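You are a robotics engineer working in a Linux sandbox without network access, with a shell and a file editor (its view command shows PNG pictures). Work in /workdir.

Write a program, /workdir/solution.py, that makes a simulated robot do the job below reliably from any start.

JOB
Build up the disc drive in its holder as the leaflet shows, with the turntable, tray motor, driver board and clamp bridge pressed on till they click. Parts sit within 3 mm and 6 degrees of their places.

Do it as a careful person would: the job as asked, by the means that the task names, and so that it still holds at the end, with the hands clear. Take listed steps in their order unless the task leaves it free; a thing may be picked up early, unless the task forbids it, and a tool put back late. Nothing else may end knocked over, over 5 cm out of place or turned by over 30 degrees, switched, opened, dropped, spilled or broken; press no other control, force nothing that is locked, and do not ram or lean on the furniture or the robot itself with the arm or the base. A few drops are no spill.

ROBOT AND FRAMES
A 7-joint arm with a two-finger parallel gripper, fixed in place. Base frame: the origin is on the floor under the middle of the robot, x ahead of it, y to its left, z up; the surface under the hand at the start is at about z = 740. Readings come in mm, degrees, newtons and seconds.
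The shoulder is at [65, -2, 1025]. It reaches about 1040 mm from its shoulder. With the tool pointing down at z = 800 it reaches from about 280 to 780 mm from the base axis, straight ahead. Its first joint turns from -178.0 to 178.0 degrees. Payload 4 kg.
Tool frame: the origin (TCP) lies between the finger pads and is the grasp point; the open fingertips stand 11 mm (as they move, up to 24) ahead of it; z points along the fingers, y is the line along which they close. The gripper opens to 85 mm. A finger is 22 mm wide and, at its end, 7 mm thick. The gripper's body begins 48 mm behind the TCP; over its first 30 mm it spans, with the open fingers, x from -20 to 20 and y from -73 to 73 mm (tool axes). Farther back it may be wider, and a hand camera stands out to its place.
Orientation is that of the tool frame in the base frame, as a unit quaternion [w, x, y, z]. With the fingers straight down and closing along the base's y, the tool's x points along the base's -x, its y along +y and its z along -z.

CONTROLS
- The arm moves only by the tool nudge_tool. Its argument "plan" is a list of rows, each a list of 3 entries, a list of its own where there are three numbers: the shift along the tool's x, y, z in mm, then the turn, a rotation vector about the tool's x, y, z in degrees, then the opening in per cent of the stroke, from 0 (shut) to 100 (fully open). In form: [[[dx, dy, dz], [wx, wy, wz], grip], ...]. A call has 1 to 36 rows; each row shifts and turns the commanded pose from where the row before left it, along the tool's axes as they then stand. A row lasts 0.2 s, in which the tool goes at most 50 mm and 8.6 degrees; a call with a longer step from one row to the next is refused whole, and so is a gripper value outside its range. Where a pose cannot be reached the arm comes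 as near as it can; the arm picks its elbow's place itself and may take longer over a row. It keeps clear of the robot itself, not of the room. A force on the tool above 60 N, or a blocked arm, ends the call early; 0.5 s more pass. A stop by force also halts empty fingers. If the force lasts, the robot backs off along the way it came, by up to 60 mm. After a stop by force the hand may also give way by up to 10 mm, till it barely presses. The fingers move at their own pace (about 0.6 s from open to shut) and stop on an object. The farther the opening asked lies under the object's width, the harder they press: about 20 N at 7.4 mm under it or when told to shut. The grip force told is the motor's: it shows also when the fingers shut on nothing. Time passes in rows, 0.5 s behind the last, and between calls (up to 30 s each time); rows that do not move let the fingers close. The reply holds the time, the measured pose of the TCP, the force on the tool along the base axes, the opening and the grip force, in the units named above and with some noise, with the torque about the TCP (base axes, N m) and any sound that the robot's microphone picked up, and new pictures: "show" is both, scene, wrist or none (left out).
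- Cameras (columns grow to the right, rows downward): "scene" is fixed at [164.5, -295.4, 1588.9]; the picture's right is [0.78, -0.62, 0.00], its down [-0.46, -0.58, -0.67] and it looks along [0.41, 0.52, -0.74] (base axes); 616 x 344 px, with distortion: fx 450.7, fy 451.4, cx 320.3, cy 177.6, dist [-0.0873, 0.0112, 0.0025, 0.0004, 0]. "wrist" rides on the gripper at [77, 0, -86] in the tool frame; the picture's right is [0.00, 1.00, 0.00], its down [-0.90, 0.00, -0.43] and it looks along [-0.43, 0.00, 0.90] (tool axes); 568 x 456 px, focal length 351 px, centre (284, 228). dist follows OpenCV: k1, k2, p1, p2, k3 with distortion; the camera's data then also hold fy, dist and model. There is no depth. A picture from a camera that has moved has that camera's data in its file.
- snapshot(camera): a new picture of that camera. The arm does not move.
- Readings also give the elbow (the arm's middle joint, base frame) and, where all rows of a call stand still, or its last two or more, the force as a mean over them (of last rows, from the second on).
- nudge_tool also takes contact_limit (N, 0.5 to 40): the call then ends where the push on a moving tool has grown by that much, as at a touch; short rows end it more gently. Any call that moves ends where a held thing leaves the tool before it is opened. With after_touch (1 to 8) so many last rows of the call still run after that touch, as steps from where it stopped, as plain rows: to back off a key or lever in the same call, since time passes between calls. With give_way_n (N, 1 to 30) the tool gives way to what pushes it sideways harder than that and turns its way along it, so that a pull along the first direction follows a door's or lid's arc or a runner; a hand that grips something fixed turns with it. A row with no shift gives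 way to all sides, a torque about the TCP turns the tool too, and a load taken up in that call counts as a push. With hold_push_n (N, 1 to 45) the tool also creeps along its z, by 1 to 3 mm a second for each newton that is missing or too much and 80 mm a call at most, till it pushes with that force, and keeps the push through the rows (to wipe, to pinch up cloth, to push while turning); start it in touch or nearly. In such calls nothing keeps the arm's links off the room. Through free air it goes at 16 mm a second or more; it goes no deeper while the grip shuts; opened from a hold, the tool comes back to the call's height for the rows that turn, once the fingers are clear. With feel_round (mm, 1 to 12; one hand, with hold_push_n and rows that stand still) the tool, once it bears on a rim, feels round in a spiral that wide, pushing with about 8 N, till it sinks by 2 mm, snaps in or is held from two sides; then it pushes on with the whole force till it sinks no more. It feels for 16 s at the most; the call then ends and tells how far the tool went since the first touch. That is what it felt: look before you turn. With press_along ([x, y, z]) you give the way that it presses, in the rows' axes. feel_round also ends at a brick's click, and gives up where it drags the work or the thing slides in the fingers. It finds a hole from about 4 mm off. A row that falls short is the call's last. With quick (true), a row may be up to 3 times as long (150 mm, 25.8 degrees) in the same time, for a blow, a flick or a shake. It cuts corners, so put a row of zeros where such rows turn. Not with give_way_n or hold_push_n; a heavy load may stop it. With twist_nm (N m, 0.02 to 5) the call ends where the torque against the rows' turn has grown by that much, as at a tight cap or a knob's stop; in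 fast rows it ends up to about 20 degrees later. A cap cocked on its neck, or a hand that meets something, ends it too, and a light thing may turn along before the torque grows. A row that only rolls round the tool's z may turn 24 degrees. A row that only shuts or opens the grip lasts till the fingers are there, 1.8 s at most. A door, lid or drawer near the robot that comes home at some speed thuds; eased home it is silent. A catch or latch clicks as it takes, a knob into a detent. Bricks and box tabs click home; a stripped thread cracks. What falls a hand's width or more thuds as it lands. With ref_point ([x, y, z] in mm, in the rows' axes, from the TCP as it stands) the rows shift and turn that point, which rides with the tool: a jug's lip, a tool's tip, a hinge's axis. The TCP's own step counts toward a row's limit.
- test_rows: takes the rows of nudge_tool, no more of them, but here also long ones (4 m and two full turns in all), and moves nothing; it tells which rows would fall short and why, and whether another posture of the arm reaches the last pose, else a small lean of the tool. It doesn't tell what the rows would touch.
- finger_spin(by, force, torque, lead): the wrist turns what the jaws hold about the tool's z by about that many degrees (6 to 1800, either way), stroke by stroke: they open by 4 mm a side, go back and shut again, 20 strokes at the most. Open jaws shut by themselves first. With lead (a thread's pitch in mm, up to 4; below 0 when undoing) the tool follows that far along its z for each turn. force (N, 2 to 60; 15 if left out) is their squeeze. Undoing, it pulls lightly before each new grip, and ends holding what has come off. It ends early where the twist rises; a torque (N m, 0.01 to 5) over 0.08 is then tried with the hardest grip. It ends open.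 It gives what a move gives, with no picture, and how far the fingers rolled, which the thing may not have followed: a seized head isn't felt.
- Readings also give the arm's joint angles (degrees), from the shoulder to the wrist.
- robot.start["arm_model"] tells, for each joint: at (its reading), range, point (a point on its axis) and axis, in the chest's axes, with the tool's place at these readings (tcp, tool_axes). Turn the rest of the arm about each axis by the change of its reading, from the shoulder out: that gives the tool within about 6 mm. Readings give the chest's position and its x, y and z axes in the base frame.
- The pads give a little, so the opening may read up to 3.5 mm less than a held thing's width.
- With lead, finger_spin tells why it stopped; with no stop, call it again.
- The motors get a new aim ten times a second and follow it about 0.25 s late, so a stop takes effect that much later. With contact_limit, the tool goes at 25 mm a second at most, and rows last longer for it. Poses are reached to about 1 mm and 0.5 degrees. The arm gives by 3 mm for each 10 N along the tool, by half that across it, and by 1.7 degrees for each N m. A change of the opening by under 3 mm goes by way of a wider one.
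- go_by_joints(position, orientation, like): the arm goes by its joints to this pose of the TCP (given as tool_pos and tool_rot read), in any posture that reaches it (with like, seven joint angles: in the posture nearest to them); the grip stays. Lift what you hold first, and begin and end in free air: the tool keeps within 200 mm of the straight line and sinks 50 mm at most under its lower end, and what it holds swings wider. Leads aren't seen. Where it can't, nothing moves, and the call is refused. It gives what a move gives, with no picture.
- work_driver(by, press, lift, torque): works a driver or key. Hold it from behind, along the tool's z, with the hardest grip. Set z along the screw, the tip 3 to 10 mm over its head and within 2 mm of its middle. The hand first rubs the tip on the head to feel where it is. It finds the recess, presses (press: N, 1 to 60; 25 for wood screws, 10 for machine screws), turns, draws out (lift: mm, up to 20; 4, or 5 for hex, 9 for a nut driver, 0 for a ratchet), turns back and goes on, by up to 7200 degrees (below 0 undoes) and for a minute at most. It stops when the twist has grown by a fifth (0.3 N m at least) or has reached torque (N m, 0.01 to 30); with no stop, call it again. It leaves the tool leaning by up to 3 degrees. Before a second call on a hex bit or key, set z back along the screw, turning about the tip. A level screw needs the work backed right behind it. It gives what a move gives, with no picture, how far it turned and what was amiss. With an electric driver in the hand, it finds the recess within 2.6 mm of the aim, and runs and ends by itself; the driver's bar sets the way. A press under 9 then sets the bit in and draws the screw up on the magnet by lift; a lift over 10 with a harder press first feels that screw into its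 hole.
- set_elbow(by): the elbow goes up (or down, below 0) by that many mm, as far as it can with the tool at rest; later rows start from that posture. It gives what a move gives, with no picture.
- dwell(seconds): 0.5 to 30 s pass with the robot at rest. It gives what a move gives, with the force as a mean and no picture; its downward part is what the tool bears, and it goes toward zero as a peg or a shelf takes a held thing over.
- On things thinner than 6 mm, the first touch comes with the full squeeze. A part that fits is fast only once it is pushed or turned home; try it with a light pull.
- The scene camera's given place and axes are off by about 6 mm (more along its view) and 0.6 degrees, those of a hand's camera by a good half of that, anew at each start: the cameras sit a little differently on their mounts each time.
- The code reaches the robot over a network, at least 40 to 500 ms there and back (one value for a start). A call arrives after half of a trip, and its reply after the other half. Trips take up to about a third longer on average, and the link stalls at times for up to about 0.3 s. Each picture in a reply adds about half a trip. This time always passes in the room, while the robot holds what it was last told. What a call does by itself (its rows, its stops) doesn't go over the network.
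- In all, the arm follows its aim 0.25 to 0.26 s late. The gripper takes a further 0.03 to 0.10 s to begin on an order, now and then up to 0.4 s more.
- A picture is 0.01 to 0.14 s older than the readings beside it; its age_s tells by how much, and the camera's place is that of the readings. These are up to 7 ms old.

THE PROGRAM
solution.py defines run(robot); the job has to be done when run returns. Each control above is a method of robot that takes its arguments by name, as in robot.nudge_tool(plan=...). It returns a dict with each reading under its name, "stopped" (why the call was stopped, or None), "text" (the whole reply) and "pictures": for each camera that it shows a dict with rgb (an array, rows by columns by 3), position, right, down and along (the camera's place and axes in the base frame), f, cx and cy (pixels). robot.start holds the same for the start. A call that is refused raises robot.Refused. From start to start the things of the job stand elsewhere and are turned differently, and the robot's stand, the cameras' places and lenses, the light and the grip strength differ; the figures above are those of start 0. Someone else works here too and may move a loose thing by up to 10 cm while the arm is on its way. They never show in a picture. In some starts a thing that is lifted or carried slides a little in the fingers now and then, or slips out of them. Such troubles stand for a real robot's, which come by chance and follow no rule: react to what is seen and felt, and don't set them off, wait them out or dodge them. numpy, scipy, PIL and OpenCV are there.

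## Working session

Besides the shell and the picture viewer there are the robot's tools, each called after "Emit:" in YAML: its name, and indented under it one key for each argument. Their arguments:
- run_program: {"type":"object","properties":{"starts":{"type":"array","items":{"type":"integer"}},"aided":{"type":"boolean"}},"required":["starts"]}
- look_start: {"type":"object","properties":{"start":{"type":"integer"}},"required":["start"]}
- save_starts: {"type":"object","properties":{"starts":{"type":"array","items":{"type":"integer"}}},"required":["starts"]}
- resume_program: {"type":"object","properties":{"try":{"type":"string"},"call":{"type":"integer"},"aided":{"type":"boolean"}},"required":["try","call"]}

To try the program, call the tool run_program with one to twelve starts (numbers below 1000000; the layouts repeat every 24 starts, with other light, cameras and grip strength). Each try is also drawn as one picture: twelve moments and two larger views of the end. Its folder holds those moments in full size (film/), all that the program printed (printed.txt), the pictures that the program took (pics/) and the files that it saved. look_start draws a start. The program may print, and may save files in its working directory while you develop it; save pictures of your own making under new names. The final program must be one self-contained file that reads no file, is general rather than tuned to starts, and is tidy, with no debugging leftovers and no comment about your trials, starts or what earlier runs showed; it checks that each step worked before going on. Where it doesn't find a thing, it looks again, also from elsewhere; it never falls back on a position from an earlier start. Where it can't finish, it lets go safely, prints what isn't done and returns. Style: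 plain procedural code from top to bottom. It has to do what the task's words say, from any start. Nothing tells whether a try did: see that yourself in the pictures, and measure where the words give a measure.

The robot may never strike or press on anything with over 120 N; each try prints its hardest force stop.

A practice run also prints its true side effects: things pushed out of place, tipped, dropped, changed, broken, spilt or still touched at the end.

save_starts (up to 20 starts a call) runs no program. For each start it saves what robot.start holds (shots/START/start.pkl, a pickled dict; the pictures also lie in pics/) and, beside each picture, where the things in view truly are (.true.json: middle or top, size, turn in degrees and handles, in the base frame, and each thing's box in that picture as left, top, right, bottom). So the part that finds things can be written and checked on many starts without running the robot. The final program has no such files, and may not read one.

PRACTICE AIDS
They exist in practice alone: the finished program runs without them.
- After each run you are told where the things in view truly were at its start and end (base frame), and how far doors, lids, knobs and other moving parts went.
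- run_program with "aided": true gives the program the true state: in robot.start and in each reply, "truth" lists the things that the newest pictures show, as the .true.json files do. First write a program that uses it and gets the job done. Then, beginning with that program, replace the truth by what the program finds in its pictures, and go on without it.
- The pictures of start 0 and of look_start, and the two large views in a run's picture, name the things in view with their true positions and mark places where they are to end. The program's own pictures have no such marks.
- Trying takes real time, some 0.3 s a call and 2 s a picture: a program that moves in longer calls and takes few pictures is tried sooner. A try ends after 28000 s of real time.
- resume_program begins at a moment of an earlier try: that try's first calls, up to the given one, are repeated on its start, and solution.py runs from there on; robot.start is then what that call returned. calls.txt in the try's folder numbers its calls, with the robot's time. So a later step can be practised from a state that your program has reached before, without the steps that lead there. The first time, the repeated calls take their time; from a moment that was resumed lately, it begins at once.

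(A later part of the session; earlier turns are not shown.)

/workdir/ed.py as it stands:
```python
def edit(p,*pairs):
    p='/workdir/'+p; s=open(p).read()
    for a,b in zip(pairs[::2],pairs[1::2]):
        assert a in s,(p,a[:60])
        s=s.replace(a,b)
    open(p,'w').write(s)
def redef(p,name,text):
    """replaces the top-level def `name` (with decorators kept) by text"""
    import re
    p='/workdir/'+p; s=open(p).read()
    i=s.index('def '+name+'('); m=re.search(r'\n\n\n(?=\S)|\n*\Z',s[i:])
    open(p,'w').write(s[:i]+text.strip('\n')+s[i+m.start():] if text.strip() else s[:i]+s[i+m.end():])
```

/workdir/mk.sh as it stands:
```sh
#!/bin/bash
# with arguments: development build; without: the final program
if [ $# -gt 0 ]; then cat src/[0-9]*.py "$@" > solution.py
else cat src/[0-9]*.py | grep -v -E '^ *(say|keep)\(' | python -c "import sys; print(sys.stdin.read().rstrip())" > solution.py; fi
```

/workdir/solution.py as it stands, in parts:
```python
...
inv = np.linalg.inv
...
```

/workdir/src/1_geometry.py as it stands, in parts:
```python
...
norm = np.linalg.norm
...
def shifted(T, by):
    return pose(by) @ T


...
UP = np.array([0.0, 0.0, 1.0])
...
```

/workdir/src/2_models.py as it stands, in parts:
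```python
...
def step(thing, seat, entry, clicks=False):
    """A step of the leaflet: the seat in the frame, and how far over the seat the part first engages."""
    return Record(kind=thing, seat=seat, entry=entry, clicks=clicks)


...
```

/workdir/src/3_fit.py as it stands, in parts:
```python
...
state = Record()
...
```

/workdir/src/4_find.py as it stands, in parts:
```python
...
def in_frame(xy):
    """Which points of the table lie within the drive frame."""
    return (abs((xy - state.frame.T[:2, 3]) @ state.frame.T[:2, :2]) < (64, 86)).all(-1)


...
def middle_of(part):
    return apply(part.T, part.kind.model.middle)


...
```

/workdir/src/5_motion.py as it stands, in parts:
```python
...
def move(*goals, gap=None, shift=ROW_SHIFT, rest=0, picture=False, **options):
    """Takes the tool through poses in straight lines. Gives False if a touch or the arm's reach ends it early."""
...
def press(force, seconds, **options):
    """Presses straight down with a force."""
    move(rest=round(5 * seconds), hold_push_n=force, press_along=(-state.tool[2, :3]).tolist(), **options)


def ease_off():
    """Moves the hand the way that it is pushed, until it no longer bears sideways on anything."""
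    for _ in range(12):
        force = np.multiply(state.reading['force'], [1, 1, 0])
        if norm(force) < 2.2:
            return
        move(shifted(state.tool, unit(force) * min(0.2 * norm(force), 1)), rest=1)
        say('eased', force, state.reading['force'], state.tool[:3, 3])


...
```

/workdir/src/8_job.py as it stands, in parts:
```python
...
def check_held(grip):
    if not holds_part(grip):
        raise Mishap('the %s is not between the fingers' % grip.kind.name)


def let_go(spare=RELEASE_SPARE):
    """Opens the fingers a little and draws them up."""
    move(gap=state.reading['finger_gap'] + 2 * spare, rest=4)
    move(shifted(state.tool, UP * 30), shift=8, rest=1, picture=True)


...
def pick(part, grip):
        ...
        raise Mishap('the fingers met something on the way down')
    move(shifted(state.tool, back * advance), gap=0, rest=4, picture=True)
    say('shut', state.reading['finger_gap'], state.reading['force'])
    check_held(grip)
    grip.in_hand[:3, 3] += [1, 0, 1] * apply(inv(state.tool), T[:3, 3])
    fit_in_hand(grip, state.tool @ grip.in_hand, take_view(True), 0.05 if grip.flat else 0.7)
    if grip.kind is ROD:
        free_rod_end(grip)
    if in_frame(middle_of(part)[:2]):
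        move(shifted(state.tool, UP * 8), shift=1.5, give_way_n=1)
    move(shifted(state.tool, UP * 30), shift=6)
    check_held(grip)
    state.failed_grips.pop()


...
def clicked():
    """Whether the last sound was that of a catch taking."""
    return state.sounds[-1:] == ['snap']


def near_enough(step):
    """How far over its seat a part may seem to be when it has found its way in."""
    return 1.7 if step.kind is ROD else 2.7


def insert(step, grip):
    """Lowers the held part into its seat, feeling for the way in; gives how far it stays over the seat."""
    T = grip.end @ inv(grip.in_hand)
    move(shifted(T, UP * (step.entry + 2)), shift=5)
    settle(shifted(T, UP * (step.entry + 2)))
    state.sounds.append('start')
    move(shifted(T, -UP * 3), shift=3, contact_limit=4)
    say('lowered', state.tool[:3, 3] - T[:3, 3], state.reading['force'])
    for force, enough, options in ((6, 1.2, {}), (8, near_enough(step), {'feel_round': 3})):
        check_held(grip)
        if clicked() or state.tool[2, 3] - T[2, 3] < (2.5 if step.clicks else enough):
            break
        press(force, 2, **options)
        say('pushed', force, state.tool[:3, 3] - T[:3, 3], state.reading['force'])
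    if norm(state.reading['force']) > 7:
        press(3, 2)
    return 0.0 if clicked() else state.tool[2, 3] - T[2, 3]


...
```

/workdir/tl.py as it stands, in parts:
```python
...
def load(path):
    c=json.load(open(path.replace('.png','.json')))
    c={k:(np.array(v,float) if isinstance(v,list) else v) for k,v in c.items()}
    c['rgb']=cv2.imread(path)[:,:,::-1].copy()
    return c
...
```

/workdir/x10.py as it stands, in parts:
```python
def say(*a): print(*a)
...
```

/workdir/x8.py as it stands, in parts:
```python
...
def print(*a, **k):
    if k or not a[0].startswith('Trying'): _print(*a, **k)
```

Emit:
resume_program:
  try: "042_start4"
  call: 47
  aided: true

```text
start 4: the program ran to its end; ended at 162 s after 14 calls; force stops 0; side effects: none; picture: runs/046_start4/film.png
truly, at the start (base frame, mm): orange damper middle [584.0, 391.0, 748.0], turned 37.0 degrees; orange damper middle [360.0, 97.0, 745.0], turned -50.0 degrees; blue damper middle [431.0, 69.0, 745.0], turned 78.0 degrees; blue damper middle [450.0, 242.0, 745.0], turned 133.0 degrees; motor deck middle [530.0, 528.0, 755.0], turned -62.0 degrees; guide rod middle [783.0, 426.0, 747.0], turned -166.0 degrees; guide rod middle [490.0, 306.0, 742.0], turned 56.0 degrees; laser sled middle [805.0, -13.0, 748.0], turned 50.0 degrees; large gear middle [776.0, 347.0, 746.0], turned 153.0 degrees; double gear middle [731.0, 120.0, 757.0], turned -128.0 degrees; disc clamper middle [421.0, 190.0, 749.0], turned -108.0 degrees; turntable middle [651.0, -61.0, 752.0], turned 64.0 degrees; tray motor middle [652.0, 85.0, 757.0], turned 51.0 degrees; driver board middle [730.0, 38.0, 762.0], turned -90.0 degrees; clamp bridge middle [745.0, 514.0, 762.0], turned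 -91.0 degrees; drive frame middle [620.0, 300.0, 770.0], turned -90.0 degrees
truly, at the end (base frame, mm): orange damper middle [584.0, 391.0, 748.0], turned 37.0 degrees; orange damper middle [360.0, 97.0, 745.0], turned -50.0 degrees; blue damper middle [431.0, 69.0, 745.0], turned 78.0 degrees; blue damper middle [687.0, 339.0, 753.0], turned 105.0 degrees; motor deck middle [530.0, 528.0, 755.0], turned -62.0 degrees; guide rod middle [783.0, 426.0, 747.0], turned -166.0 degrees; guide rod middle [490.0, 306.0, 742.0], turned 56.0 degrees; laser sled middle [805.0, -13.0, 748.0], turned 50.0 degrees; large gear middle [776.0, 347.0, 746.0], turned 153.0 degrees; double gear middle [731.0, 120.0, 757.0], turned -128.0 degrees; disc clamper middle [421.0, 190.0, 749.0], turned -108.0 degrees; turntable middle [651.0, -61.0, 752.0], turned 64.0 degrees; tray motor middle [652.0, 85.0, 757.0], turned 51.0 degrees; driver board middle [730.0, 38.0, 762.0], turned -90.0 degrees; clamp bridge middle [745.0, 514.0, 762.0], turned -91.0 degrees; drive frame middle [619.0, 301.0, 770.0], turned -90.0 degrees
start [687.7, 339.2, 772.2] [-3.3, -8.8, 9.0] [-0.13, 0.03, 0.0] 14.3 [-0.8  0.6  0. ] [[620.0, 301.0, 770.0]] ['the tool went since the first touch: [-0.8, 0.9, -0.2]']
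press [687.6, 339.2, 772.3] [-1.2, -7.5, 3.3] [-0.1, -0.03, -0.01] 14.3 [-0.8  0.3  0. ] [[620.0, 301.0, 770.0]] []
eased [-1.2 -7.5  0. ] [1.5, -6.0, 1.4] [687.5 339.2 772.3]
eased [ 1.5 -6.   0. ] [1.4, -4.7, 0.2] [687.5 339.1 772.3]
eased [ 1.4 -4.7  0. ] [1.3, -3.1, 1.6] [687.5 339.1 772.3]
eased [ 1.3 -3.1  0. ] [1.4, -3.6, 0.3] [687.5 339.1 772.3]
eased [ 1.4 -3.6  0. ] [2.1, -3.0, 1.5] [687.5 339.1 772.3]
eased [ 2.1 -3.   0. ] [2.1, -0.7, 0.6] [687.5 339.  772.3]
eased [ 2.1 -0.7  0. ] [-1.0, -4.2, 2.1] [687.6 339.1 772.3]
eased [-1.  -4.2  0. ] [-1.5, -2.7, 3.3] [687.6 339.1 772.3]
eased [-1.5 -2.7  0. ] [2.3, -2.0, 2.4] [687.5 339.  772.3]
eased [ 2.3 -2.   0. ] [2.2, -0.2, 2.2] [687.4 338.9 772.3]
eased [ 2.2 -0.2  0. ] [1.3, 0.0, 3.3] [687.3 338.8 772.3]
open [687.2, 337.4, 772.1] [0.7, -1.2, 3.2] [0.01, -0.01, -0.02] 19.6 [-0.3  0.7  0. ] [[619.0, 301.0, 770.0]] []
up [687.4, 338.6, 802.7] [0.7, 0.1, 0.5] [0.04, 0.0, 0.03] 19.6 [-0.3  0.7  0. ] [[619.0, 301.0, 770.0]] []
```

```bash
cd /workdir && cat > e1.py <<'E'
from ed import *
edit('src/5_motion.py',"min(0.2 * norm(force), 1)","min(0.3 * norm(force), 1.5)","norm(force) < 2.2","norm(force) < 2.4")
edit('src/8_job.py','''    move(gap=state.reading['finger_gap'] + 2 * spare, rest=4)
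''','''    move(gap=state.reading['finger_gap'] + 2 * spare, rest=4)
    ease_off()
''','''    if in_frame(middle_of(part)[:2]):
        move(shifted(state.tool, UP * 8)''','''    if in_frame(middle_of(part)[:2]):
        ease_off()
        move(shifted(state.tool, UP * 8)''',
'''    for force, enough, options in ((6, 1.2, {}), (8, near_enough(step), {'feel_round': 3})):
        check_held(grip)
        if clicked() or state.tool[2, 3] - T[2, 3] < (2.5 if step.clicks else enough):
            break
        press(force, 2, **options)
        say('pushed', force, state.tool[:3, 3] - T[:3, 3], state.reading['force'])
    if norm(state.reading['force']) > 7:
        press(3, 2)
    return 0.0 if clicked() else state.tool[2, 3] - T[2, 3]
''','''
    def left():
        check_held(grip)
        return 0.0 if clicked() else state.tool[2, 3] - T[2, 3]

    before = np.inf
    while (2.5 if step.clicks else 1.2) < left() < before - 2:
        before = left()
        press(6, 2)
        say('pushed', 6, state.tool[:3, 3] - T[:3, 3], state.reading['force'])
    if left() > (2.5 if step.clicks else near_enough(step)):
        press(8, 2, feel_round=3)
        say('pushed', 8, state.tool[:3, 3] - T[:3, 3], state.reading['force'])
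    if norm(state.reading['force']) > 7:
        press(3, 2)
    ease_off()
    return left()
''')
E
python e1.py; export OMP_NUM_THREADS=1 OPENBLAS_NUM_THREADS=1; cat > t68.py <<'E'
import glob,pickle,numpy as np
o=[]
for f in sorted(glob.glob('runs/03[1-6]*/log.pkl')):
    L,_=pickle.load(open(f,'rb')); F=np.array([e['force'][:2] for e in L if e['tag'] in('view','seat','released','before')])
    o.append([np.hypot(*F.mean(0)),F.std(),np.hypot(*F.T).max(),np.hypot(*F[-20:].mean(0))])
print(len(o),np.max(o,0),np.mean(o,0))
E
python t68.py; sed -n '/^def insert/,/^def build_in/p' src/8_job.py; df -h . | tail -1
```

```text
43 [0.13623152 0.55341478 2.02237484 0.32202484] [0.06059347 0.50727946 1.67734223 0.13370688]
def insert(step, grip):
    """Lowers the held part into its seat, feeling for the way in; gives how far it stays over the seat."""
    T = grip.end @ inv(grip.in_hand)
    move(shifted(T, UP * (step.entry + 2)), shift=5)
    settle(shifted(T, UP * (step.entry + 2)))
    state.sounds.append('start')
    move(shifted(T, -UP * 3), shift=3, contact_limit=4)
    say('lowered', state.tool[:3, 3] - T[:3, 3], state.reading['force'])

    def left():
        check_held(grip)
        return 0.0 if clicked() else state.tool[2, 3] - T[2, 3]

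    before = np.inf
    while (2.5 if step.clicks else 1.2) < left() < before - 2:
        before = left()
        press(6, 2)
        say('pushed', 6, state.tool[:3, 3] - T[:3, 3], state.reading['force'])
    if left() > (2.5 if step.clicks else near_enough(step)):
        press(8, 2, feel_round=3)
        say('pushed', 8, state.tool[:3, 3] - T[:3, 3], state.reading['force'])
    if norm(state.reading['force']) > 7:
        press(3, 2)
    ease_off()
    return left()


def build_in(step, grip):
/dev/vda        252G   22G   60G  27% /
```

```bash
cd /workdir && cat > e1.py <<'E'
from ed import *
edit('src/8_job.py','''    say('lowered', state.tool[:3, 3] - T[:3, 3], state.reading['force'])

    def left():
        check_held(grip)
        return 0.0 if clicked() else state.tool[2, 3] - T[2, 3]

''','''    say('lowered', state.tool[:3, 3] - T[:3, 3], state.reading['force'])
    check_held(grip)
''','''    T = grip.end @ inv(grip.in_hand)
    move(shifted(T, UP * (step.entry + 2)), shift=5)
''','''    T = grip.end @ inv(grip.in_hand)

    def left():
        return 0.0 if clicked() else state.tool[2, 3] - T[2, 3]

    move(shifted(T, UP * (step.entry + 2)), shift=5)
''','''near_enough(step)):
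        press(8''','''near_enough(step)):
        check_held(grip)
        press(8''')
E
python e1.py; sh mk.sh dbg.py; python -m py_compile solution.py; sh mk.sh; awk 'length>120' solution.py; python -m py_compile solution.py; cp solution.py old/final_047.py; cp -r src old/src_047
```

```text
(no output)
```

Emit:
run_program:
  starts: [116,117,118,119,121,128,140,141,142,148]

```text
start 116: the program ran to its end; ended at 799 s after 385 calls; force stops 0; side effects: none; picture: runs/047_start116/film.png
truly, at the start (base frame, mm): orange damper middle [412.0, 350.0, 745.0], turned -63.0 degrees; orange damper middle [430.0, 67.0, 745.0], turned 138.0 degrees; blue damper middle [460.0, 286.0, 745.0], turned 6.0 degrees; blue damper middle [726.0, 190.0, 747.0], turned 89.0 degrees; motor deck middle [540.0, 588.0, 767.0], turned 66.0 degrees; guide rod middle [518.0, 95.0, 750.0], turned 11.0 degrees; guide rod middle [745.0, 123.0, 742.0], turned -55.0 degrees; laser sled middle [351.0, 105.0, 748.0], turned -22.0 degrees; large gear middle [652.0, 129.0, 754.0], turned -117.0 degrees; double gear middle [554.0, 5.0, 749.0], turned -16.0 degrees; disc clamper middle [398.0, 293.0, 749.0], turned 172.0 degrees; turntable middle [624.0, 3.0, 746.0], turned 39.0 degrees; tray motor middle [667.0, 56.0, 757.0], turned -16.0 degrees; driver board middle [680.0, 88.0, 762.0], turned -90.0 degrees; clamp bridge middle [677.0, 543.0, 762.0], turned -97.0 degrees; drive frame middle [570.0, 350.0, 770.0], turned -90.0 degrees
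truly, at the end (base frame, mm): motor deck middle [595.0, 351.0, 768.0], turned -90.0 degrees; guide rod middle [615.0, 368.0, 767.0], turned -90.0 degrees; guide rod middle [615.0, 333.0, 767.0], turned -90.0 degrees; laser sled middle [615.0, 350.0, 771.0], turned -90.0 degrees; large gear middle [512.0, 320.0, 754.0], turned -97.0 degrees; double gear middle [512.0, 348.0, 757.0], turned 104.0 degrees; disc clamper middle [567.0, 350.0, 795.0], turned 133.0 degrees; tray motor middle [512.0, 370.0, 758.0], turned 25.0 degrees; driver board middle [512.0, 395.0, 762.0], turned -91.0 degrees; clamp bridge middle [566.0, 350.0, 792.0], turned -90.0 degrees; drive frame middle [570.0, 350.0, 770.0], turned -90.0 degrees; parts board middle [595.0, 145.0, 751.0], turned -90.0 degrees; parts board middle [613.0, 551.0, 749.0], turned -97.0 degrees; disc drive leaflet middle [876.0, 372.0, 873.0], turned -89.0 degrees; orange plug middle [598.0, -40.0, 746.0], turned 90.0 degrees; white plug middle [516.0, -42.0, 746.0], turned 90.0 degrees
Trying again: the guide rod is not between the fingers
The drive is built up.

start 117: the program ran to its end; ended at 1084 s after 493 calls; force stops 0; side effects: none; picture: runs/047_start117/film.png
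truly, at the start (base frame, mm): orange damper middle [496.0, 77.0, 745.0], turned -28.0 degrees; orange damper middle [807.0, -12.0, 745.0], turned -122.0 degrees; blue damper middle [490.0, 9.0, 745.0], turned 114.0 degrees; blue damper middle [440.0, 197.0, 745.0], turned -174.0 degrees; motor deck middle [444.0, 468.0, 767.0], turned -38.0 degrees; guide rod middle [518.0, 161.0, 748.0], turned 144.0 degrees; guide rod middle [560.0, 211.0, 742.0], turned -82.0 degrees; laser sled middle [864.0, 6.0, 748.0], turned 63.0 degrees; large gear middle [433.0, 5.0, 746.0], turned 62.0 degrees; double gear middle [774.0, 364.0, 749.0], turned -133.0 degrees; disc clamper middle [715.0, 77.0, 757.0], turned -95.0 degrees; turntable middle [403.0, 125.0, 746.0], turned 34.0 degrees; tray motor middle [649.0, -44.0, 750.0], turned -100.0 degrees; driver board middle [730.0, 38.0, 762.0], turned -90.0 degrees; white plug middle [566.0, -92.0, 746.0], turned 90.0 degrees; red plug middle [525.0, -106.0, 746.0], turned 90.0 degrees
truly, at the end (base frame, mm): motor deck middle [645.0, 301.0, 768.0], turned -90.0 degrees; guide rod middle [665.0, 284.0, 767.0], turned 90.0 degrees; guide rod middle [665.0, 318.0, 767.0], turned -90.0 degrees; laser sled middle [665.0, 301.0, 771.0], turned -91.0 degrees; large gear middle [562.0, 271.0, 754.0], turned 73.0 degrees; double gear middle [562.0, 298.0, 757.0], turned -103.0 degrees; disc clamper middle [616.0, 300.0, 795.0], turned -95.0 degrees; tray motor middle [562.0, 320.0, 758.0], turned 50.0 degrees; driver board middle [562.0, 345.0, 762.0], turned -90.0 degrees; clamp bridge middle [616.0, 300.0, 792.0], turned -90.0 degrees; drive frame middle [620.0, 300.0, 770.0], turned -90.0 degrees; parts board middle [645.0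, 95.0, 751.0], turned -90.0 degrees; parts board middle [528.0, 473.0, 749.0], turned -96.0 degrees; disc drive leaflet middle [921.0, 272.0, 873.0], turned -90.0 degrees; orange plug middle [648.0, -90.0, 746.0], turned 90.0 degrees; white plug middle [566.0, -92.0, 746.0], turned 90.0 degrees
Trying again: the guide rod is not between the fingers
Trying again: the guide rod is not between the fingers
Trying again: the double gear is not between the fingers
The drive is built up.

start 118: the program ran to its end; ended at 776 s after 367 calls; force stops 0; side effects: none; picture: runs/047_start118/film.png
truly, at the start (base frame, mm): orange damper middle [692.0, 217.0, 745.0], turned 23.0 degrees; orange damper middle [546.0, 23.0, 753.0], turned 93.0 degrees; blue damper middle [694.0, 114.0, 745.0], turned 105.0 degrees; blue damper middle [713.0, 55.0, 745.0], turned -75.0 degrees; motor deck middle [502.0, 386.0, 767.0], turned -89.0 degrees; guide rod middle [485.0, 269.0, 742.0], turned -57.0 degrees; guide rod middle [441.0, -52.0, 742.0], turned 120.0 degrees; laser sled middle [581.0, -55.0, 755.0], turned -114.0 degrees; large gear middle [761.0, -108.0, 746.0], turned -160.0 degrees; double gear middle [777.0, -191.0, 749.0], turned -47.0 degrees; disc clamper middle [418.0, 82.0, 749.0], turned 169.0 degrees; turntable middle [368.0, -9.0, 746.0], turned -29.0 degrees; tray motor middle [634.0, -43.0, 757.0], turned 106.0 degrees; driver board middle [680.0, -112.0, 762.0], turned -90.0 degrees; clamp bridge middle [628.0, 392.0, 762.0], turned -79.0 degrees; red plug middle [475.0, -256.0, 746.0], turned 90.0 degrees
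truly, at the end (base frame, mm): motor deck middle [594.0, 150.0, 768.0], turned -90.0 degrees; guide rod middle [614.0, 133.0, 767.0], turned 90.0 degrees; guide rod middle [614.0, 168.0, 767.0], turned 90.0 degrees; laser sled middle [615.0, 151.0, 771.0], turned -90.0 degrees; large gear middle [512.0, 120.0, 754.0], turned -139.0 degrees; double gear middle [512.0, 147.0, 757.0], turned 94.0 degrees; disc clamper middle [566.0, 150.0, 795.0], turned 156.0 degrees; turntable middle [566.0, 151.0, 777.0], turned -10.0 degrees; tray motor middle [512.0, 170.0, 758.0], turned -163.0 degrees; driver board middle [512.0, 195.0, 762.0], turned -90.0 degrees; clamp bridge middle [566.0, 150.0, 792.0], turned -90.0 degrees; drive frame middle [570.0, 150.0, 770.0], turned -90.0 degrees; parts board middle [595.0, -55.0, 751.0], turned -90.0 degrees; disc drive leaflet middle [855.0, 168.0, 873.0], turned -85.0 degrees; parts board middle [565.0, 380.0, 749.0], turned -79.0 degrees; orange plug middle [598.0, -240.0, 746.0], turned 90.0 degrees
Trying again: the guide rod is not between the fingers
The drive is built up.

start 119: the program ran to its end; ended at 810 s after 385 calls; force stops 0; side effects: none; picture: runs/047_start119/film.png
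truly, at the start (base frame, mm): orange damper middle [428.0, 158.0, 745.0], turned -11.0 degrees; orange damper middle [647.0, 143.0, 753.0], turned 126.0 degrees; blue damper middle [587.0, 34.0, 753.0], turned -152.0 degrees; blue damper middle [726.0, -100.0, 745.0], turned 73.0 degrees; motor deck middle [491.0, 416.0, 766.0], turned -123.0 degrees; guide rod middle [678.0, -92.0, 742.0], turned -13.0 degrees; guide rod middle [590.0, 348.0, 749.0], turned -135.0 degrees; laser sled middle [640.0, 58.0, 755.0], turned -114.0 degrees; large gear middle [437.0, 295.0, 746.0], turned -13.0 degrees; double gear middle [427.0, 36.0, 749.0], turned 86.0 degrees; disc clamper middle [510.0, -2.0, 757.0], turned 147.0 degrees; turntable middle [366.0, 188.0, 746.0], turned 142.0 degrees; tray motor middle [559.0, -81.0, 750.0], turned 4.0 degrees; driver board middle [686.0, -9.0, 762.0], turned -96.0 degrees; clamp bridge middle [660.0, 435.0, 762.0], turned -90.0 degrees; drive frame middle [570.0, 250.0, 770.0], turned -90.0 degrees
truly, at the end (base frame, mm): motor deck middle [593.0, 251.0, 768.0], turned -90.0 degrees; guide rod middle [613.0, 268.0, 767.0], turned -90.0 degrees; guide rod middle [613.0, 233.0, 767.0], turned -90.0 degrees; laser sled middle [613.0, 250.0, 771.0], turned -90.0 degrees; large gear middle [512.0, 220.0, 754.0], turned -33.0 degrees; double gear middle [512.0, 247.0, 757.0], turned 176.0 degrees; disc clamper middle [566.0, 250.0, 795.0], turned 150.0 degrees; tray motor middle [512.0, 270.0, 758.0], turned 104.0 degrees; driver board middle [512.0, 295.0, 762.0], turned -90.0 degrees; clamp bridge middle [566.0, 250.0, 792.0], turned -90.0 degrees; drive frame middle [570.0, 250.0, 770.0], turned -90.0 degrees; parts board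 middle [608.0, 58.0, 751.0], turned -96.0 degrees; parts board middle [595.0, 435.0, 749.0], turned -90.0 degrees; disc drive leaflet middle [878.0, 355.0, 873.0], turned -91.0 degrees; orange plug middle [598.0, -140.0, 746.0], turned 90.0 degrees; white plug middle [516.0, -142.0, 746.0], turned 90.0 degrees
Trying again: a move ended early (stopped in row 14: the held thing left the tool; the commanded pose is now the measured one)
The drive is built up.

start 121: the program ran to its end; ended at 773 s after 371 calls; force stops 0; side effects: none; picture: runs/047_start121/film.png
truly, at the start (base frame, mm): orange damper middle [430.0, 167.0, 745.0], turned -74.0 degrees; orange damper middle [884.0, -4.0, 745.0], turned -45.0 degrees; blue damper middle [591.0, 54.0, 753.0], turned 55.0 degrees; blue damper middle [536.0, 178.0, 745.0], turned -94.0 degrees; motor deck middle [557.0, 495.0, 767.0], turned 105.0 degrees; guide rod middle [703.0, -33.0, 742.0], turned 136.0 degrees; guide rod middle [654.0, 126.0, 750.0], turned 98.0 degrees; laser sled middle [875.0, 57.0, 748.0], turned 82.0 degrees; large gear middle [503.0, 335.0, 746.0], turned -100.0 degrees; double gear middle [482.0, -46.0, 749.0], turned 53.0 degrees; disc clamper middle [637.0, -34.0, 749.0], turned -63.0 degrees; turntable middle [484.0, 179.0, 746.0], turned -26.0 degrees; tray motor middle [757.0, 101.0, 757.0], turned -90.0 degrees; driver board middle [780.0, 38.0, 762.0], turned -90.0 degrees; clamp bridge middle [667.0, 476.0, 762.0], turned -118.0 degrees; red plug middle [575.0, -106.0, 746.0], turned 90.0 degrees
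truly, at the end (base frame, mm): motor deck middle [694.0, 301.0, 768.0], turned -90.0 degrees; guide rod middle [714.0, 318.0, 767.0], turned 90.0 degrees; guide rod middle [714.0, 284.0, 767.0], turned 90.0 degrees; laser sled middle [715.0, 301.0, 771.0], turned -90.0 degrees; large gear middle [612.0, 270.0, 754.0], turned -93.0 degrees; double gear middle [611.0, 297.0, 757.0], turned 153.0 degrees; disc clamper middle [665.0, 300.0, 795.0], turned -63.0 degrees; turntable middle [666.0, 301.0, 777.0], turned -25.0 degrees; tray motor middle [612.0, 320.0, 758.0], turned -69.0 degrees; driver board middle [612.0, 345.0, 762.0], turned -89.0 degrees; clamp bridge middle [666.0, 300.0, 792.0], turned -90.0 degrees; drive frame middle [670.0, 300.0, 770.0], turned -90.0 degrees; parts board middle [695.0, 95.0, 751.0], turned -90.0 degrees; parts board middle [610.0, 507.0, 749.0], turned -118.0 degrees; disc drive leaflet middle [972.0, 344.0, 873.0], turned -95.0 degrees; orange plug middle [698.0, -90.0, 746.0], turned 90.0 degrees
The drive is built up.

start 128: the program ran to its end; ended at 1054 s after 468 calls; force stops 0; side effects: none; picture: runs/047_start128/film.png
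truly, at the start (base frame, mm): orange damper middle [555.0, -101.0, 753.0], turned -96.0 degrees; orange damper middle [713.0, -158.0, 747.0], turned 179.0 degrees; blue damper middle [437.0, -36.0, 745.0], turned 73.0 degrees; blue damper middle [662.0, -79.0, 753.0], turned 12.0 degrees; motor deck middle [415.0, 370.0, 762.0], turned 93.0 degrees; guide rod middle [703.0, 246.0, 742.0], turned -99.0 degrees; guide rod middle [442.0, -14.0, 742.0], turned -157.0 degrees; laser sled middle [428.0, 127.0, 747.0], turned 75.0 degrees; large gear middle [417.0, -122.0, 746.0], turned 127.0 degrees; double gear middle [372.0, 122.0, 749.0], turned 86.0 degrees; disc clamper middle [578.0, -231.0, 753.0], turned -114.0 degrees; turntable middle [747.0, -4.0, 746.0], turned 163.0 degrees; tray motor middle [450.0, -116.0, 750.0], turned -34.0 degrees; driver board middle [680.0, -112.0, 762.0], turned -90.0 degrees; clamp bridge middle [597.0, 365.0, 762.0], turned -86.0 degrees; red plug middle [475.0, -256.0, 746.0], turned 90.0 degrees
truly, at the end (base frame, mm): motor deck middle [594.0, 150.0, 768.0], turned -90.0 degrees; guide rod middle [614.0, 133.0, 767.0], turned -90.0 degrees; guide rod middle [614.0, 167.0, 767.0], turned -90.0 degrees; laser sled middle [614.0, 150.0, 771.0], turned -90.0 degrees; large gear middle [512.0, 120.0, 754.0], turned 155.0 degrees; double gear middle [511.0, 147.0, 757.0], turned 65.0 degrees; disc clamper middle [566.0, 150.0, 795.0], turned -56.0 degrees; turntable middle [566.0, 150.0, 777.0], turned -147.0 degrees; tray motor middle [512.0, 169.0, 758.0], turned 84.0 degrees; driver board middle [512.0, 195.0, 762.0], turned -90.0 degrees; clamp bridge middle [566.0, 150.0, 792.0], turned -90.0 degrees; drive frame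 middle [570.0, 150.0, 770.0], turned -90.0 degrees; parts board middle [595.0, -55.0, 751.0], turned -90.0 degrees; parts board middle [532.0, 361.0, 749.0], turned -86.0 degrees; disc drive leaflet middle [883.0, 126.0, 873.0], turned -89.0 degrees; white plug middle [516.0, -242.0, 746.0], turned 90.0 degrees
The drive is built up.

start 140: the program ran to its end; ended at 1019 s after 404 calls; force stops 0; side effects: none; picture: runs/047_start140/film.png
truly, at the start (base frame, mm): orange damper middle [412.0, 350.0, 745.0], turned -63.0 degrees; orange damper middle [430.0, 67.0, 745.0], turned 138.0 degrees; blue damper middle [460.0, 286.0, 745.0], turned 6.0 degrees; blue damper middle [726.0, 190.0, 747.0], turned 89.0 degrees; motor deck middle [540.0, 588.0, 767.0], turned 66.0 degrees; guide rod middle [518.0, 95.0, 750.0], turned 11.0 degrees; laser sled middle [351.0, 105.0, 748.0], turned -22.0 degrees; large gear middle [652.0, 129.0, 754.0], turned -117.0 degrees; double gear middle [554.0, 5.0, 749.0], turned -16.0 degrees; disc clamper middle [398.0, 293.0, 749.0], turned 172.0 degrees; turntable middle [624.0, 3.0, 746.0], turned 39.0 degrees; tray motor middle [667.0, 56.0, 757.0], turned -16.0 degrees; driver board middle [680.0, 88.0, 762.0], turned -90.0 degrees; clamp bridge middle [677.0, 543.0, 762.0], turned -97.0 degrees; green plug middle [557.0, -52.0, 746.0], turned 90.0 degrees; white plug middle [516.0, -42.0, 746.0], turned 90.0 degrees
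truly, at the end (base frame, mm): motor deck middle [594.0, 351.0, 768.0], turned -90.0 degrees; guide rod middle [615.0, 368.0, 767.0], turned 90.0 degrees; guide rod middle [615.0, 334.0, 767.0], turned -90.0 degrees; laser sled middle [615.0, 351.0, 771.0], turned -91.0 degrees; large gear middle [512.0, 321.0, 754.0], turned -88.0 degrees; double gear middle [512.0, 348.0, 757.0], turned 104.0 degrees; disc clamper middle [567.0, 350.0, 795.0], turned 133.0 degrees; turntable middle [566.0, 351.0, 777.0], turned 78.0 degrees; tray motor middle [512.0, 370.0, 758.0], turned 24.0 degrees; driver board middle [512.0, 395.0, 762.0], turned -90.0 degrees; clamp bridge middle [566.0, 350.0, 792.0], turned -90.0 degrees; drive frame middle [570.0, 350.0, 770.0], turned -90.0 degrees; parts board middle [594.0, 145.0, 751.0], turned -90.0 degrees; parts board middle [613.0, 551.0, 749.0], turned -97.0 degrees; disc drive leaflet middle [876.0, 372.0, 873.0], turned -89.0 degrees; orange plug middle [598.0, -40.0, 746.0], turned 90.0 degrees
Trying again: the fingers met something on the way down
Trying again: the blue damper has turned in the fingers
The drive is built up.

start 141: the program ran to its end; ended at 884 s after 385 calls; force stops 0; side effects: none; picture: runs/047_start141/film.png
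truly, at the start (base frame, mm): orange damper middle [496.0, 77.0, 745.0], turned -28.0 degrees; orange damper middle [807.0, -12.0, 745.0], turned -122.0 degrees; blue damper middle [490.0, 9.0, 745.0], turned 114.0 degrees; blue damper middle [440.0, 197.0, 745.0], turned -174.0 degrees; motor deck middle [444.0, 468.0, 767.0], turned -38.0 degrees; guide rod middle [518.0, 161.0, 748.0], turned 144.0 degrees; guide rod middle [560.0, 211.0, 742.0], turned -82.0 degrees; laser sled middle [864.0, 6.0, 748.0], turned 63.0 degrees; large gear middle [433.0, 5.0, 746.0], turned 62.0 degrees; double gear middle [774.0, 364.0, 749.0], turned -133.0 degrees; disc clamper middle [715.0, 77.0, 757.0], turned -95.0 degrees; turntable middle [403.0, 125.0, 746.0], turned 34.0 degrees; tray motor middle [649.0, -44.0, 750.0], turned -100.0 degrees; driver board middle [730.0, 38.0, 762.0], turned -90.0 degrees; clamp bridge middle [592.0, 466.0, 762.0], turned -96.0 degrees; white plug middle [566.0, -92.0, 746.0], turned 90.0 degrees
truly, at the end (base frame, mm): orange damper middle [601.0, 262.0, 753.0], turned 8.0 degrees; motor deck middle [645.0, 301.0, 768.0], turned -90.0 degrees; guide rod middle [665.0, 318.0, 767.0], turned 90.0 degrees; guide rod middle [665.0, 284.0, 767.0], turned -90.0 degrees; laser sled middle [665.0, 301.0, 771.0], turned -90.0 degrees; large gear middle [562.0, 270.0, 754.0], turned 72.0 degrees; double gear middle [562.0, 297.0, 757.0], turned 148.0 degrees; disc clamper middle [616.0, 300.0, 795.0], turned -105.0 degrees; turntable middle [617.0, 301.0, 777.0], turned 45.0 degrees; tray motor middle [562.0, 320.0, 758.0], turned 50.0 degrees; driver board middle [562.0, 345.0, 762.0], turned -90.0 degrees; clamp bridge middle [616.0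, 300.0, 792.0], turned -90.0 degrees; drive frame middle [620.0, 300.0, 770.0], turned -90.0 degrees; parts board middle [645.0, 95.0, 751.0], turned -90.0 degrees; parts board middle [528.0, 473.0, 749.0], turned -96.0 degrees; disc drive leaflet middle [921.0, 272.0, 873.0], turned -90.0 degrees
Trying again: the orange damper is no longer where it was seen
The drive is built up.

start 142: the program ran to its end; ended at 861 s after 403 calls; force stops 0; side effects: none; picture: runs/047_start142/film.png
truly, at the start (base frame, mm): orange damper middle [692.0, 217.0, 745.0], turned 23.0 degrees; orange damper middle [546.0, 23.0, 753.0], turned 93.0 degrees; blue damper middle [694.0, 114.0, 745.0], turned 105.0 degrees; blue damper middle [713.0, 55.0, 745.0], turned -75.0 degrees; motor deck middle [502.0, 386.0, 767.0], turned -89.0 degrees; guide rod middle [485.0, 269.0, 742.0], turned -57.0 degrees; guide rod middle [441.0, -52.0, 742.0], turned 120.0 degrees; laser sled middle [581.0, -55.0, 755.0], turned -114.0 degrees; large gear middle [761.0, -108.0, 746.0], turned -160.0 degrees; double gear middle [777.0, -191.0, 749.0], turned -47.0 degrees; disc clamper middle [418.0, 82.0, 749.0], turned 169.0 degrees; turntable middle [368.0, -9.0, 746.0], turned -29.0 degrees; tray motor middle [634.0, -43.0, 757.0], turned 106.0 degrees; driver board middle [680.0, -112.0, 762.0], turned -90.0 degrees; clamp bridge middle [628.0, 392.0, 762.0], turned -79.0 degrees; parts board middle [595.0, -55.0, 751.0], turned -90.0 degrees
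truly, at the end (base frame, mm): orange damper middle [551.0, 112.0, 753.0], turned -49.0 degrees; motor deck middle [594.0, 149.0, 768.0], turned -90.0 degrees; guide rod middle [614.0, 132.0, 767.0], turned -90.0 degrees; guide rod middle [613.0, 166.0, 767.0], turned 90.0 degrees; laser sled middle [612.0, 150.0, 771.0], turned -90.0 degrees; large gear middle [512.0, 120.0, 754.0], turned -137.0 degrees; double gear middle [512.0, 147.0, 757.0], turned 94.0 degrees; disc clamper middle [567.0, 150.0, 795.0], turned 158.0 degrees; turntable middle [566.0, 149.0, 777.0], turned -19.0 degrees; tray motor middle [512.0, 169.0, 758.0], turned -164.0 degrees; driver board middle [512.0, 195.0, 762.0], turned -90.0 degrees; clamp bridge middle [566.0, 150.0, 792.0], turned -90.0 degrees; drive frame middle [570.0, 150.0, 770.0], turned -90.0 degrees; parts board middle [595.0, -55.0, 751.0], turned -90.0 degrees; disc drive leaflet middle [855.0, 168.0, 873.0], turned -85.0 degrees; parts board middle [565.0, 380.0, 749.0], turned -79.0 degrees
The drive is built up.

start 148: the program ran to its end; ended at 872 s after 411 calls; force stops 0; side effects: none; picture: runs/047_start148/film.png
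truly, at the start (base frame, mm): orange damper middle [584.0, 391.0, 748.0], turned 37.0 degrees; orange damper middle [360.0, 97.0, 745.0], turned -50.0 degrees; blue damper middle [431.0, 69.0, 745.0], turned 78.0 degrees; blue damper middle [450.0, 242.0, 745.0], turned 133.0 degrees; motor deck middle [530.0, 528.0, 755.0], turned -62.0 degrees; guide rod middle [783.0, 426.0, 747.0], turned -166.0 degrees; guide rod middle [490.0, 306.0, 742.0], turned 56.0 degrees; laser sled middle [805.0, -13.0, 748.0], turned 50.0 degrees; large gear middle [776.0, 347.0, 746.0], turned 153.0 degrees; double gear middle [731.0, 120.0, 757.0], turned -128.0 degrees; disc clamper middle [421.0, 190.0, 749.0], turned -108.0 degrees; turntable middle [651.0, -61.0, 752.0], turned 64.0 degrees; tray motor middle [652.0, 85.0, 757.0], turned 51.0 degrees; driver board middle [730.0, 38.0, 762.0], turned -90.0 degrees; clamp bridge middle [745.0, 514.0, 762.0], turned -91.0 degrees; drive frame middle [620.0, 300.0, 770.0], turned -90.0 degrees
truly, at the end (base frame, mm): motor deck middle [645.0, 301.0, 768.0], turned -90.0 degrees; guide rod middle [665.0, 284.0, 767.0], turned -90.0 degrees; guide rod middle [664.0, 318.0, 767.0], turned 90.0 degrees; laser sled middle [665.0, 302.0, 771.0], turned -90.0 degrees; large gear middle [562.0, 270.0, 754.0], turned 153.0 degrees; double gear middle [562.0, 297.0, 757.0], turned -129.0 degrees; disc clamper middle [616.0, 301.0, 795.0], turned -128.0 degrees; tray motor middle [562.0, 320.0, 758.0], turned 132.0 degrees; driver board middle [562.0, 345.0, 762.0], turned -90.0 degrees; clamp bridge middle [616.0, 301.0, 792.0], turned -90.0 degrees; drive frame middle [620.0, 301.0, 770.0], turned -90.0 degrees; parts board middle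 [645.0, 95.0, 751.0], turned -90.0 degrees; parts board middle [680.0, 515.0, 749.0], turned -91.0 degrees; disc drive leaflet middle [934.0, 302.0, 873.0], turned -90.0 degrees; orange plug middle [644.0, -86.0, 746.0], turned 71.0 degrees; white plug middle [566.0, -92.0, 746.0], turned 90.0 degrees
Trying again: a move ended early (stopped in row 8: the held thing left the tool; the commanded pose is now the measured one)
The drive is built up.
```

View /workdir/runs/047_start148/film.png

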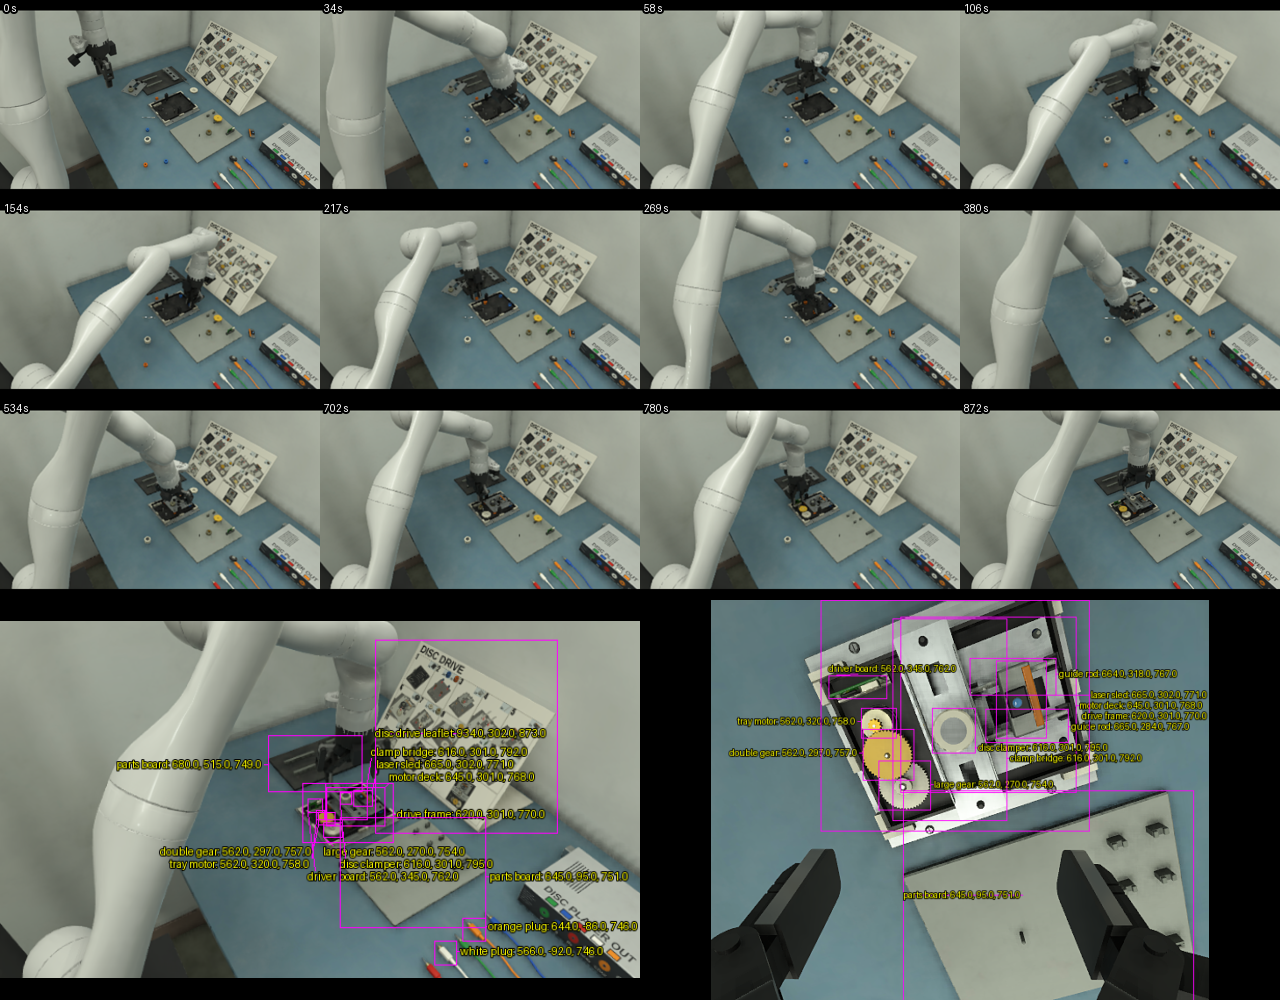

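```bash
cd /workdir; cat t58.py t59.py; ls runs/047_start148 runs/047_start148/film; ls runs/047_start148/pics | grep -c png
```

```text
# contact sheet of a final-build run's pictures: t58.py RUN from to [step]
import sys,glob,json,cv2,numpy as np
r,a,b=sys.argv[1],int(sys.argv[2]),int(sys.argv[3]); cols=int(sys.argv[4]) if len(sys.argv)>4 else 8
ims=[]
for f in sorted(glob.glob(f'runs/{r}/pics/*_wrist.png')):
    n=int(f.split('/')[-1].split('_')[0])
    if a<=n<=b:
        im=cv2.imread(f); im=(255*(im/255.)**0.7).astype(np.uint8); w=1900//cols; im=cv2.resize(im,(w,w*456//568),interpolation=cv2.INTER_AREA)
        cv2.putText(im,str(n),(2,16),0,0.6,(0,255,255),2); ims.append(im)
while len(ims)%cols: ims.append(ims[0]*0)
cv2.imwrite('v/a.png',np.vstack([np.hstack(ims[i:i+cols]) for i in range(0,len(ims),cols)]))
# crops round a base-frame point: t59.py RUN x,y,z size n n n ...
import sys,glob,json,cv2,numpy as np
r=sys.argv[1]; p=np.array([float(x) for x in sys.argv[2].split(',')]); size=int(sys.argv[3]); ims=[]
for n in sys.argv[4:]:
    f=f'runs/{r}/pics/{int(n):03d}_wrist'; c=json.load(open(f+'.json')); im=cv2.imread(f+'.png'); im=(255*(im/255.)**0.7).astype(np.uint8)
    d=p-c['position']; z=d@c['along']; u=(c['cx']+c['f']*(d@c['right'])/z, c['cy']+c['f']*(d@c['down'])/z); w=int(size*c['f']/z)
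    im=cv2.resize(cv2.getRectSubPix(im,(w,w),u),(470,470),interpolation=cv2.INTER_CUBIC); cv2.putText(im,n,(2,16),0,0.6,(0,255,255),2); ims.append(im)
while len(ims)%4: ims.append(ims[0]*0)
cv2.imwrite('v/a.png',np.vstack([np.hstack(ims[i:i+4]) for i in range(0,len(ims),4)]))
runs/047_start148:
calls.txt
film
film.png
pics
printed.txt
solution.py

runs/047_start148/film:
00_0s.png
01_34s.png
02_58s.png
03_106s.png
04_154s.png
05_217s.png
06_269s.png
07_380s.png
08_534s.png
09_702s.png
10_780s.png
11_872s.png
194
```

```bash
cd /workdir && python - <<'E'
import pickle,glob
L,_=pickle.load(open('runs/042_start4/log.pkl','rb'))
for e in L[:25]:
    t=[t for t in e.get('truth') or [] if t['name']=='orange plug']
    if t: print(e['call'],{k:v for k,v in t[0].items() if k!='box'}); break
E
```

```text
(no output)
```

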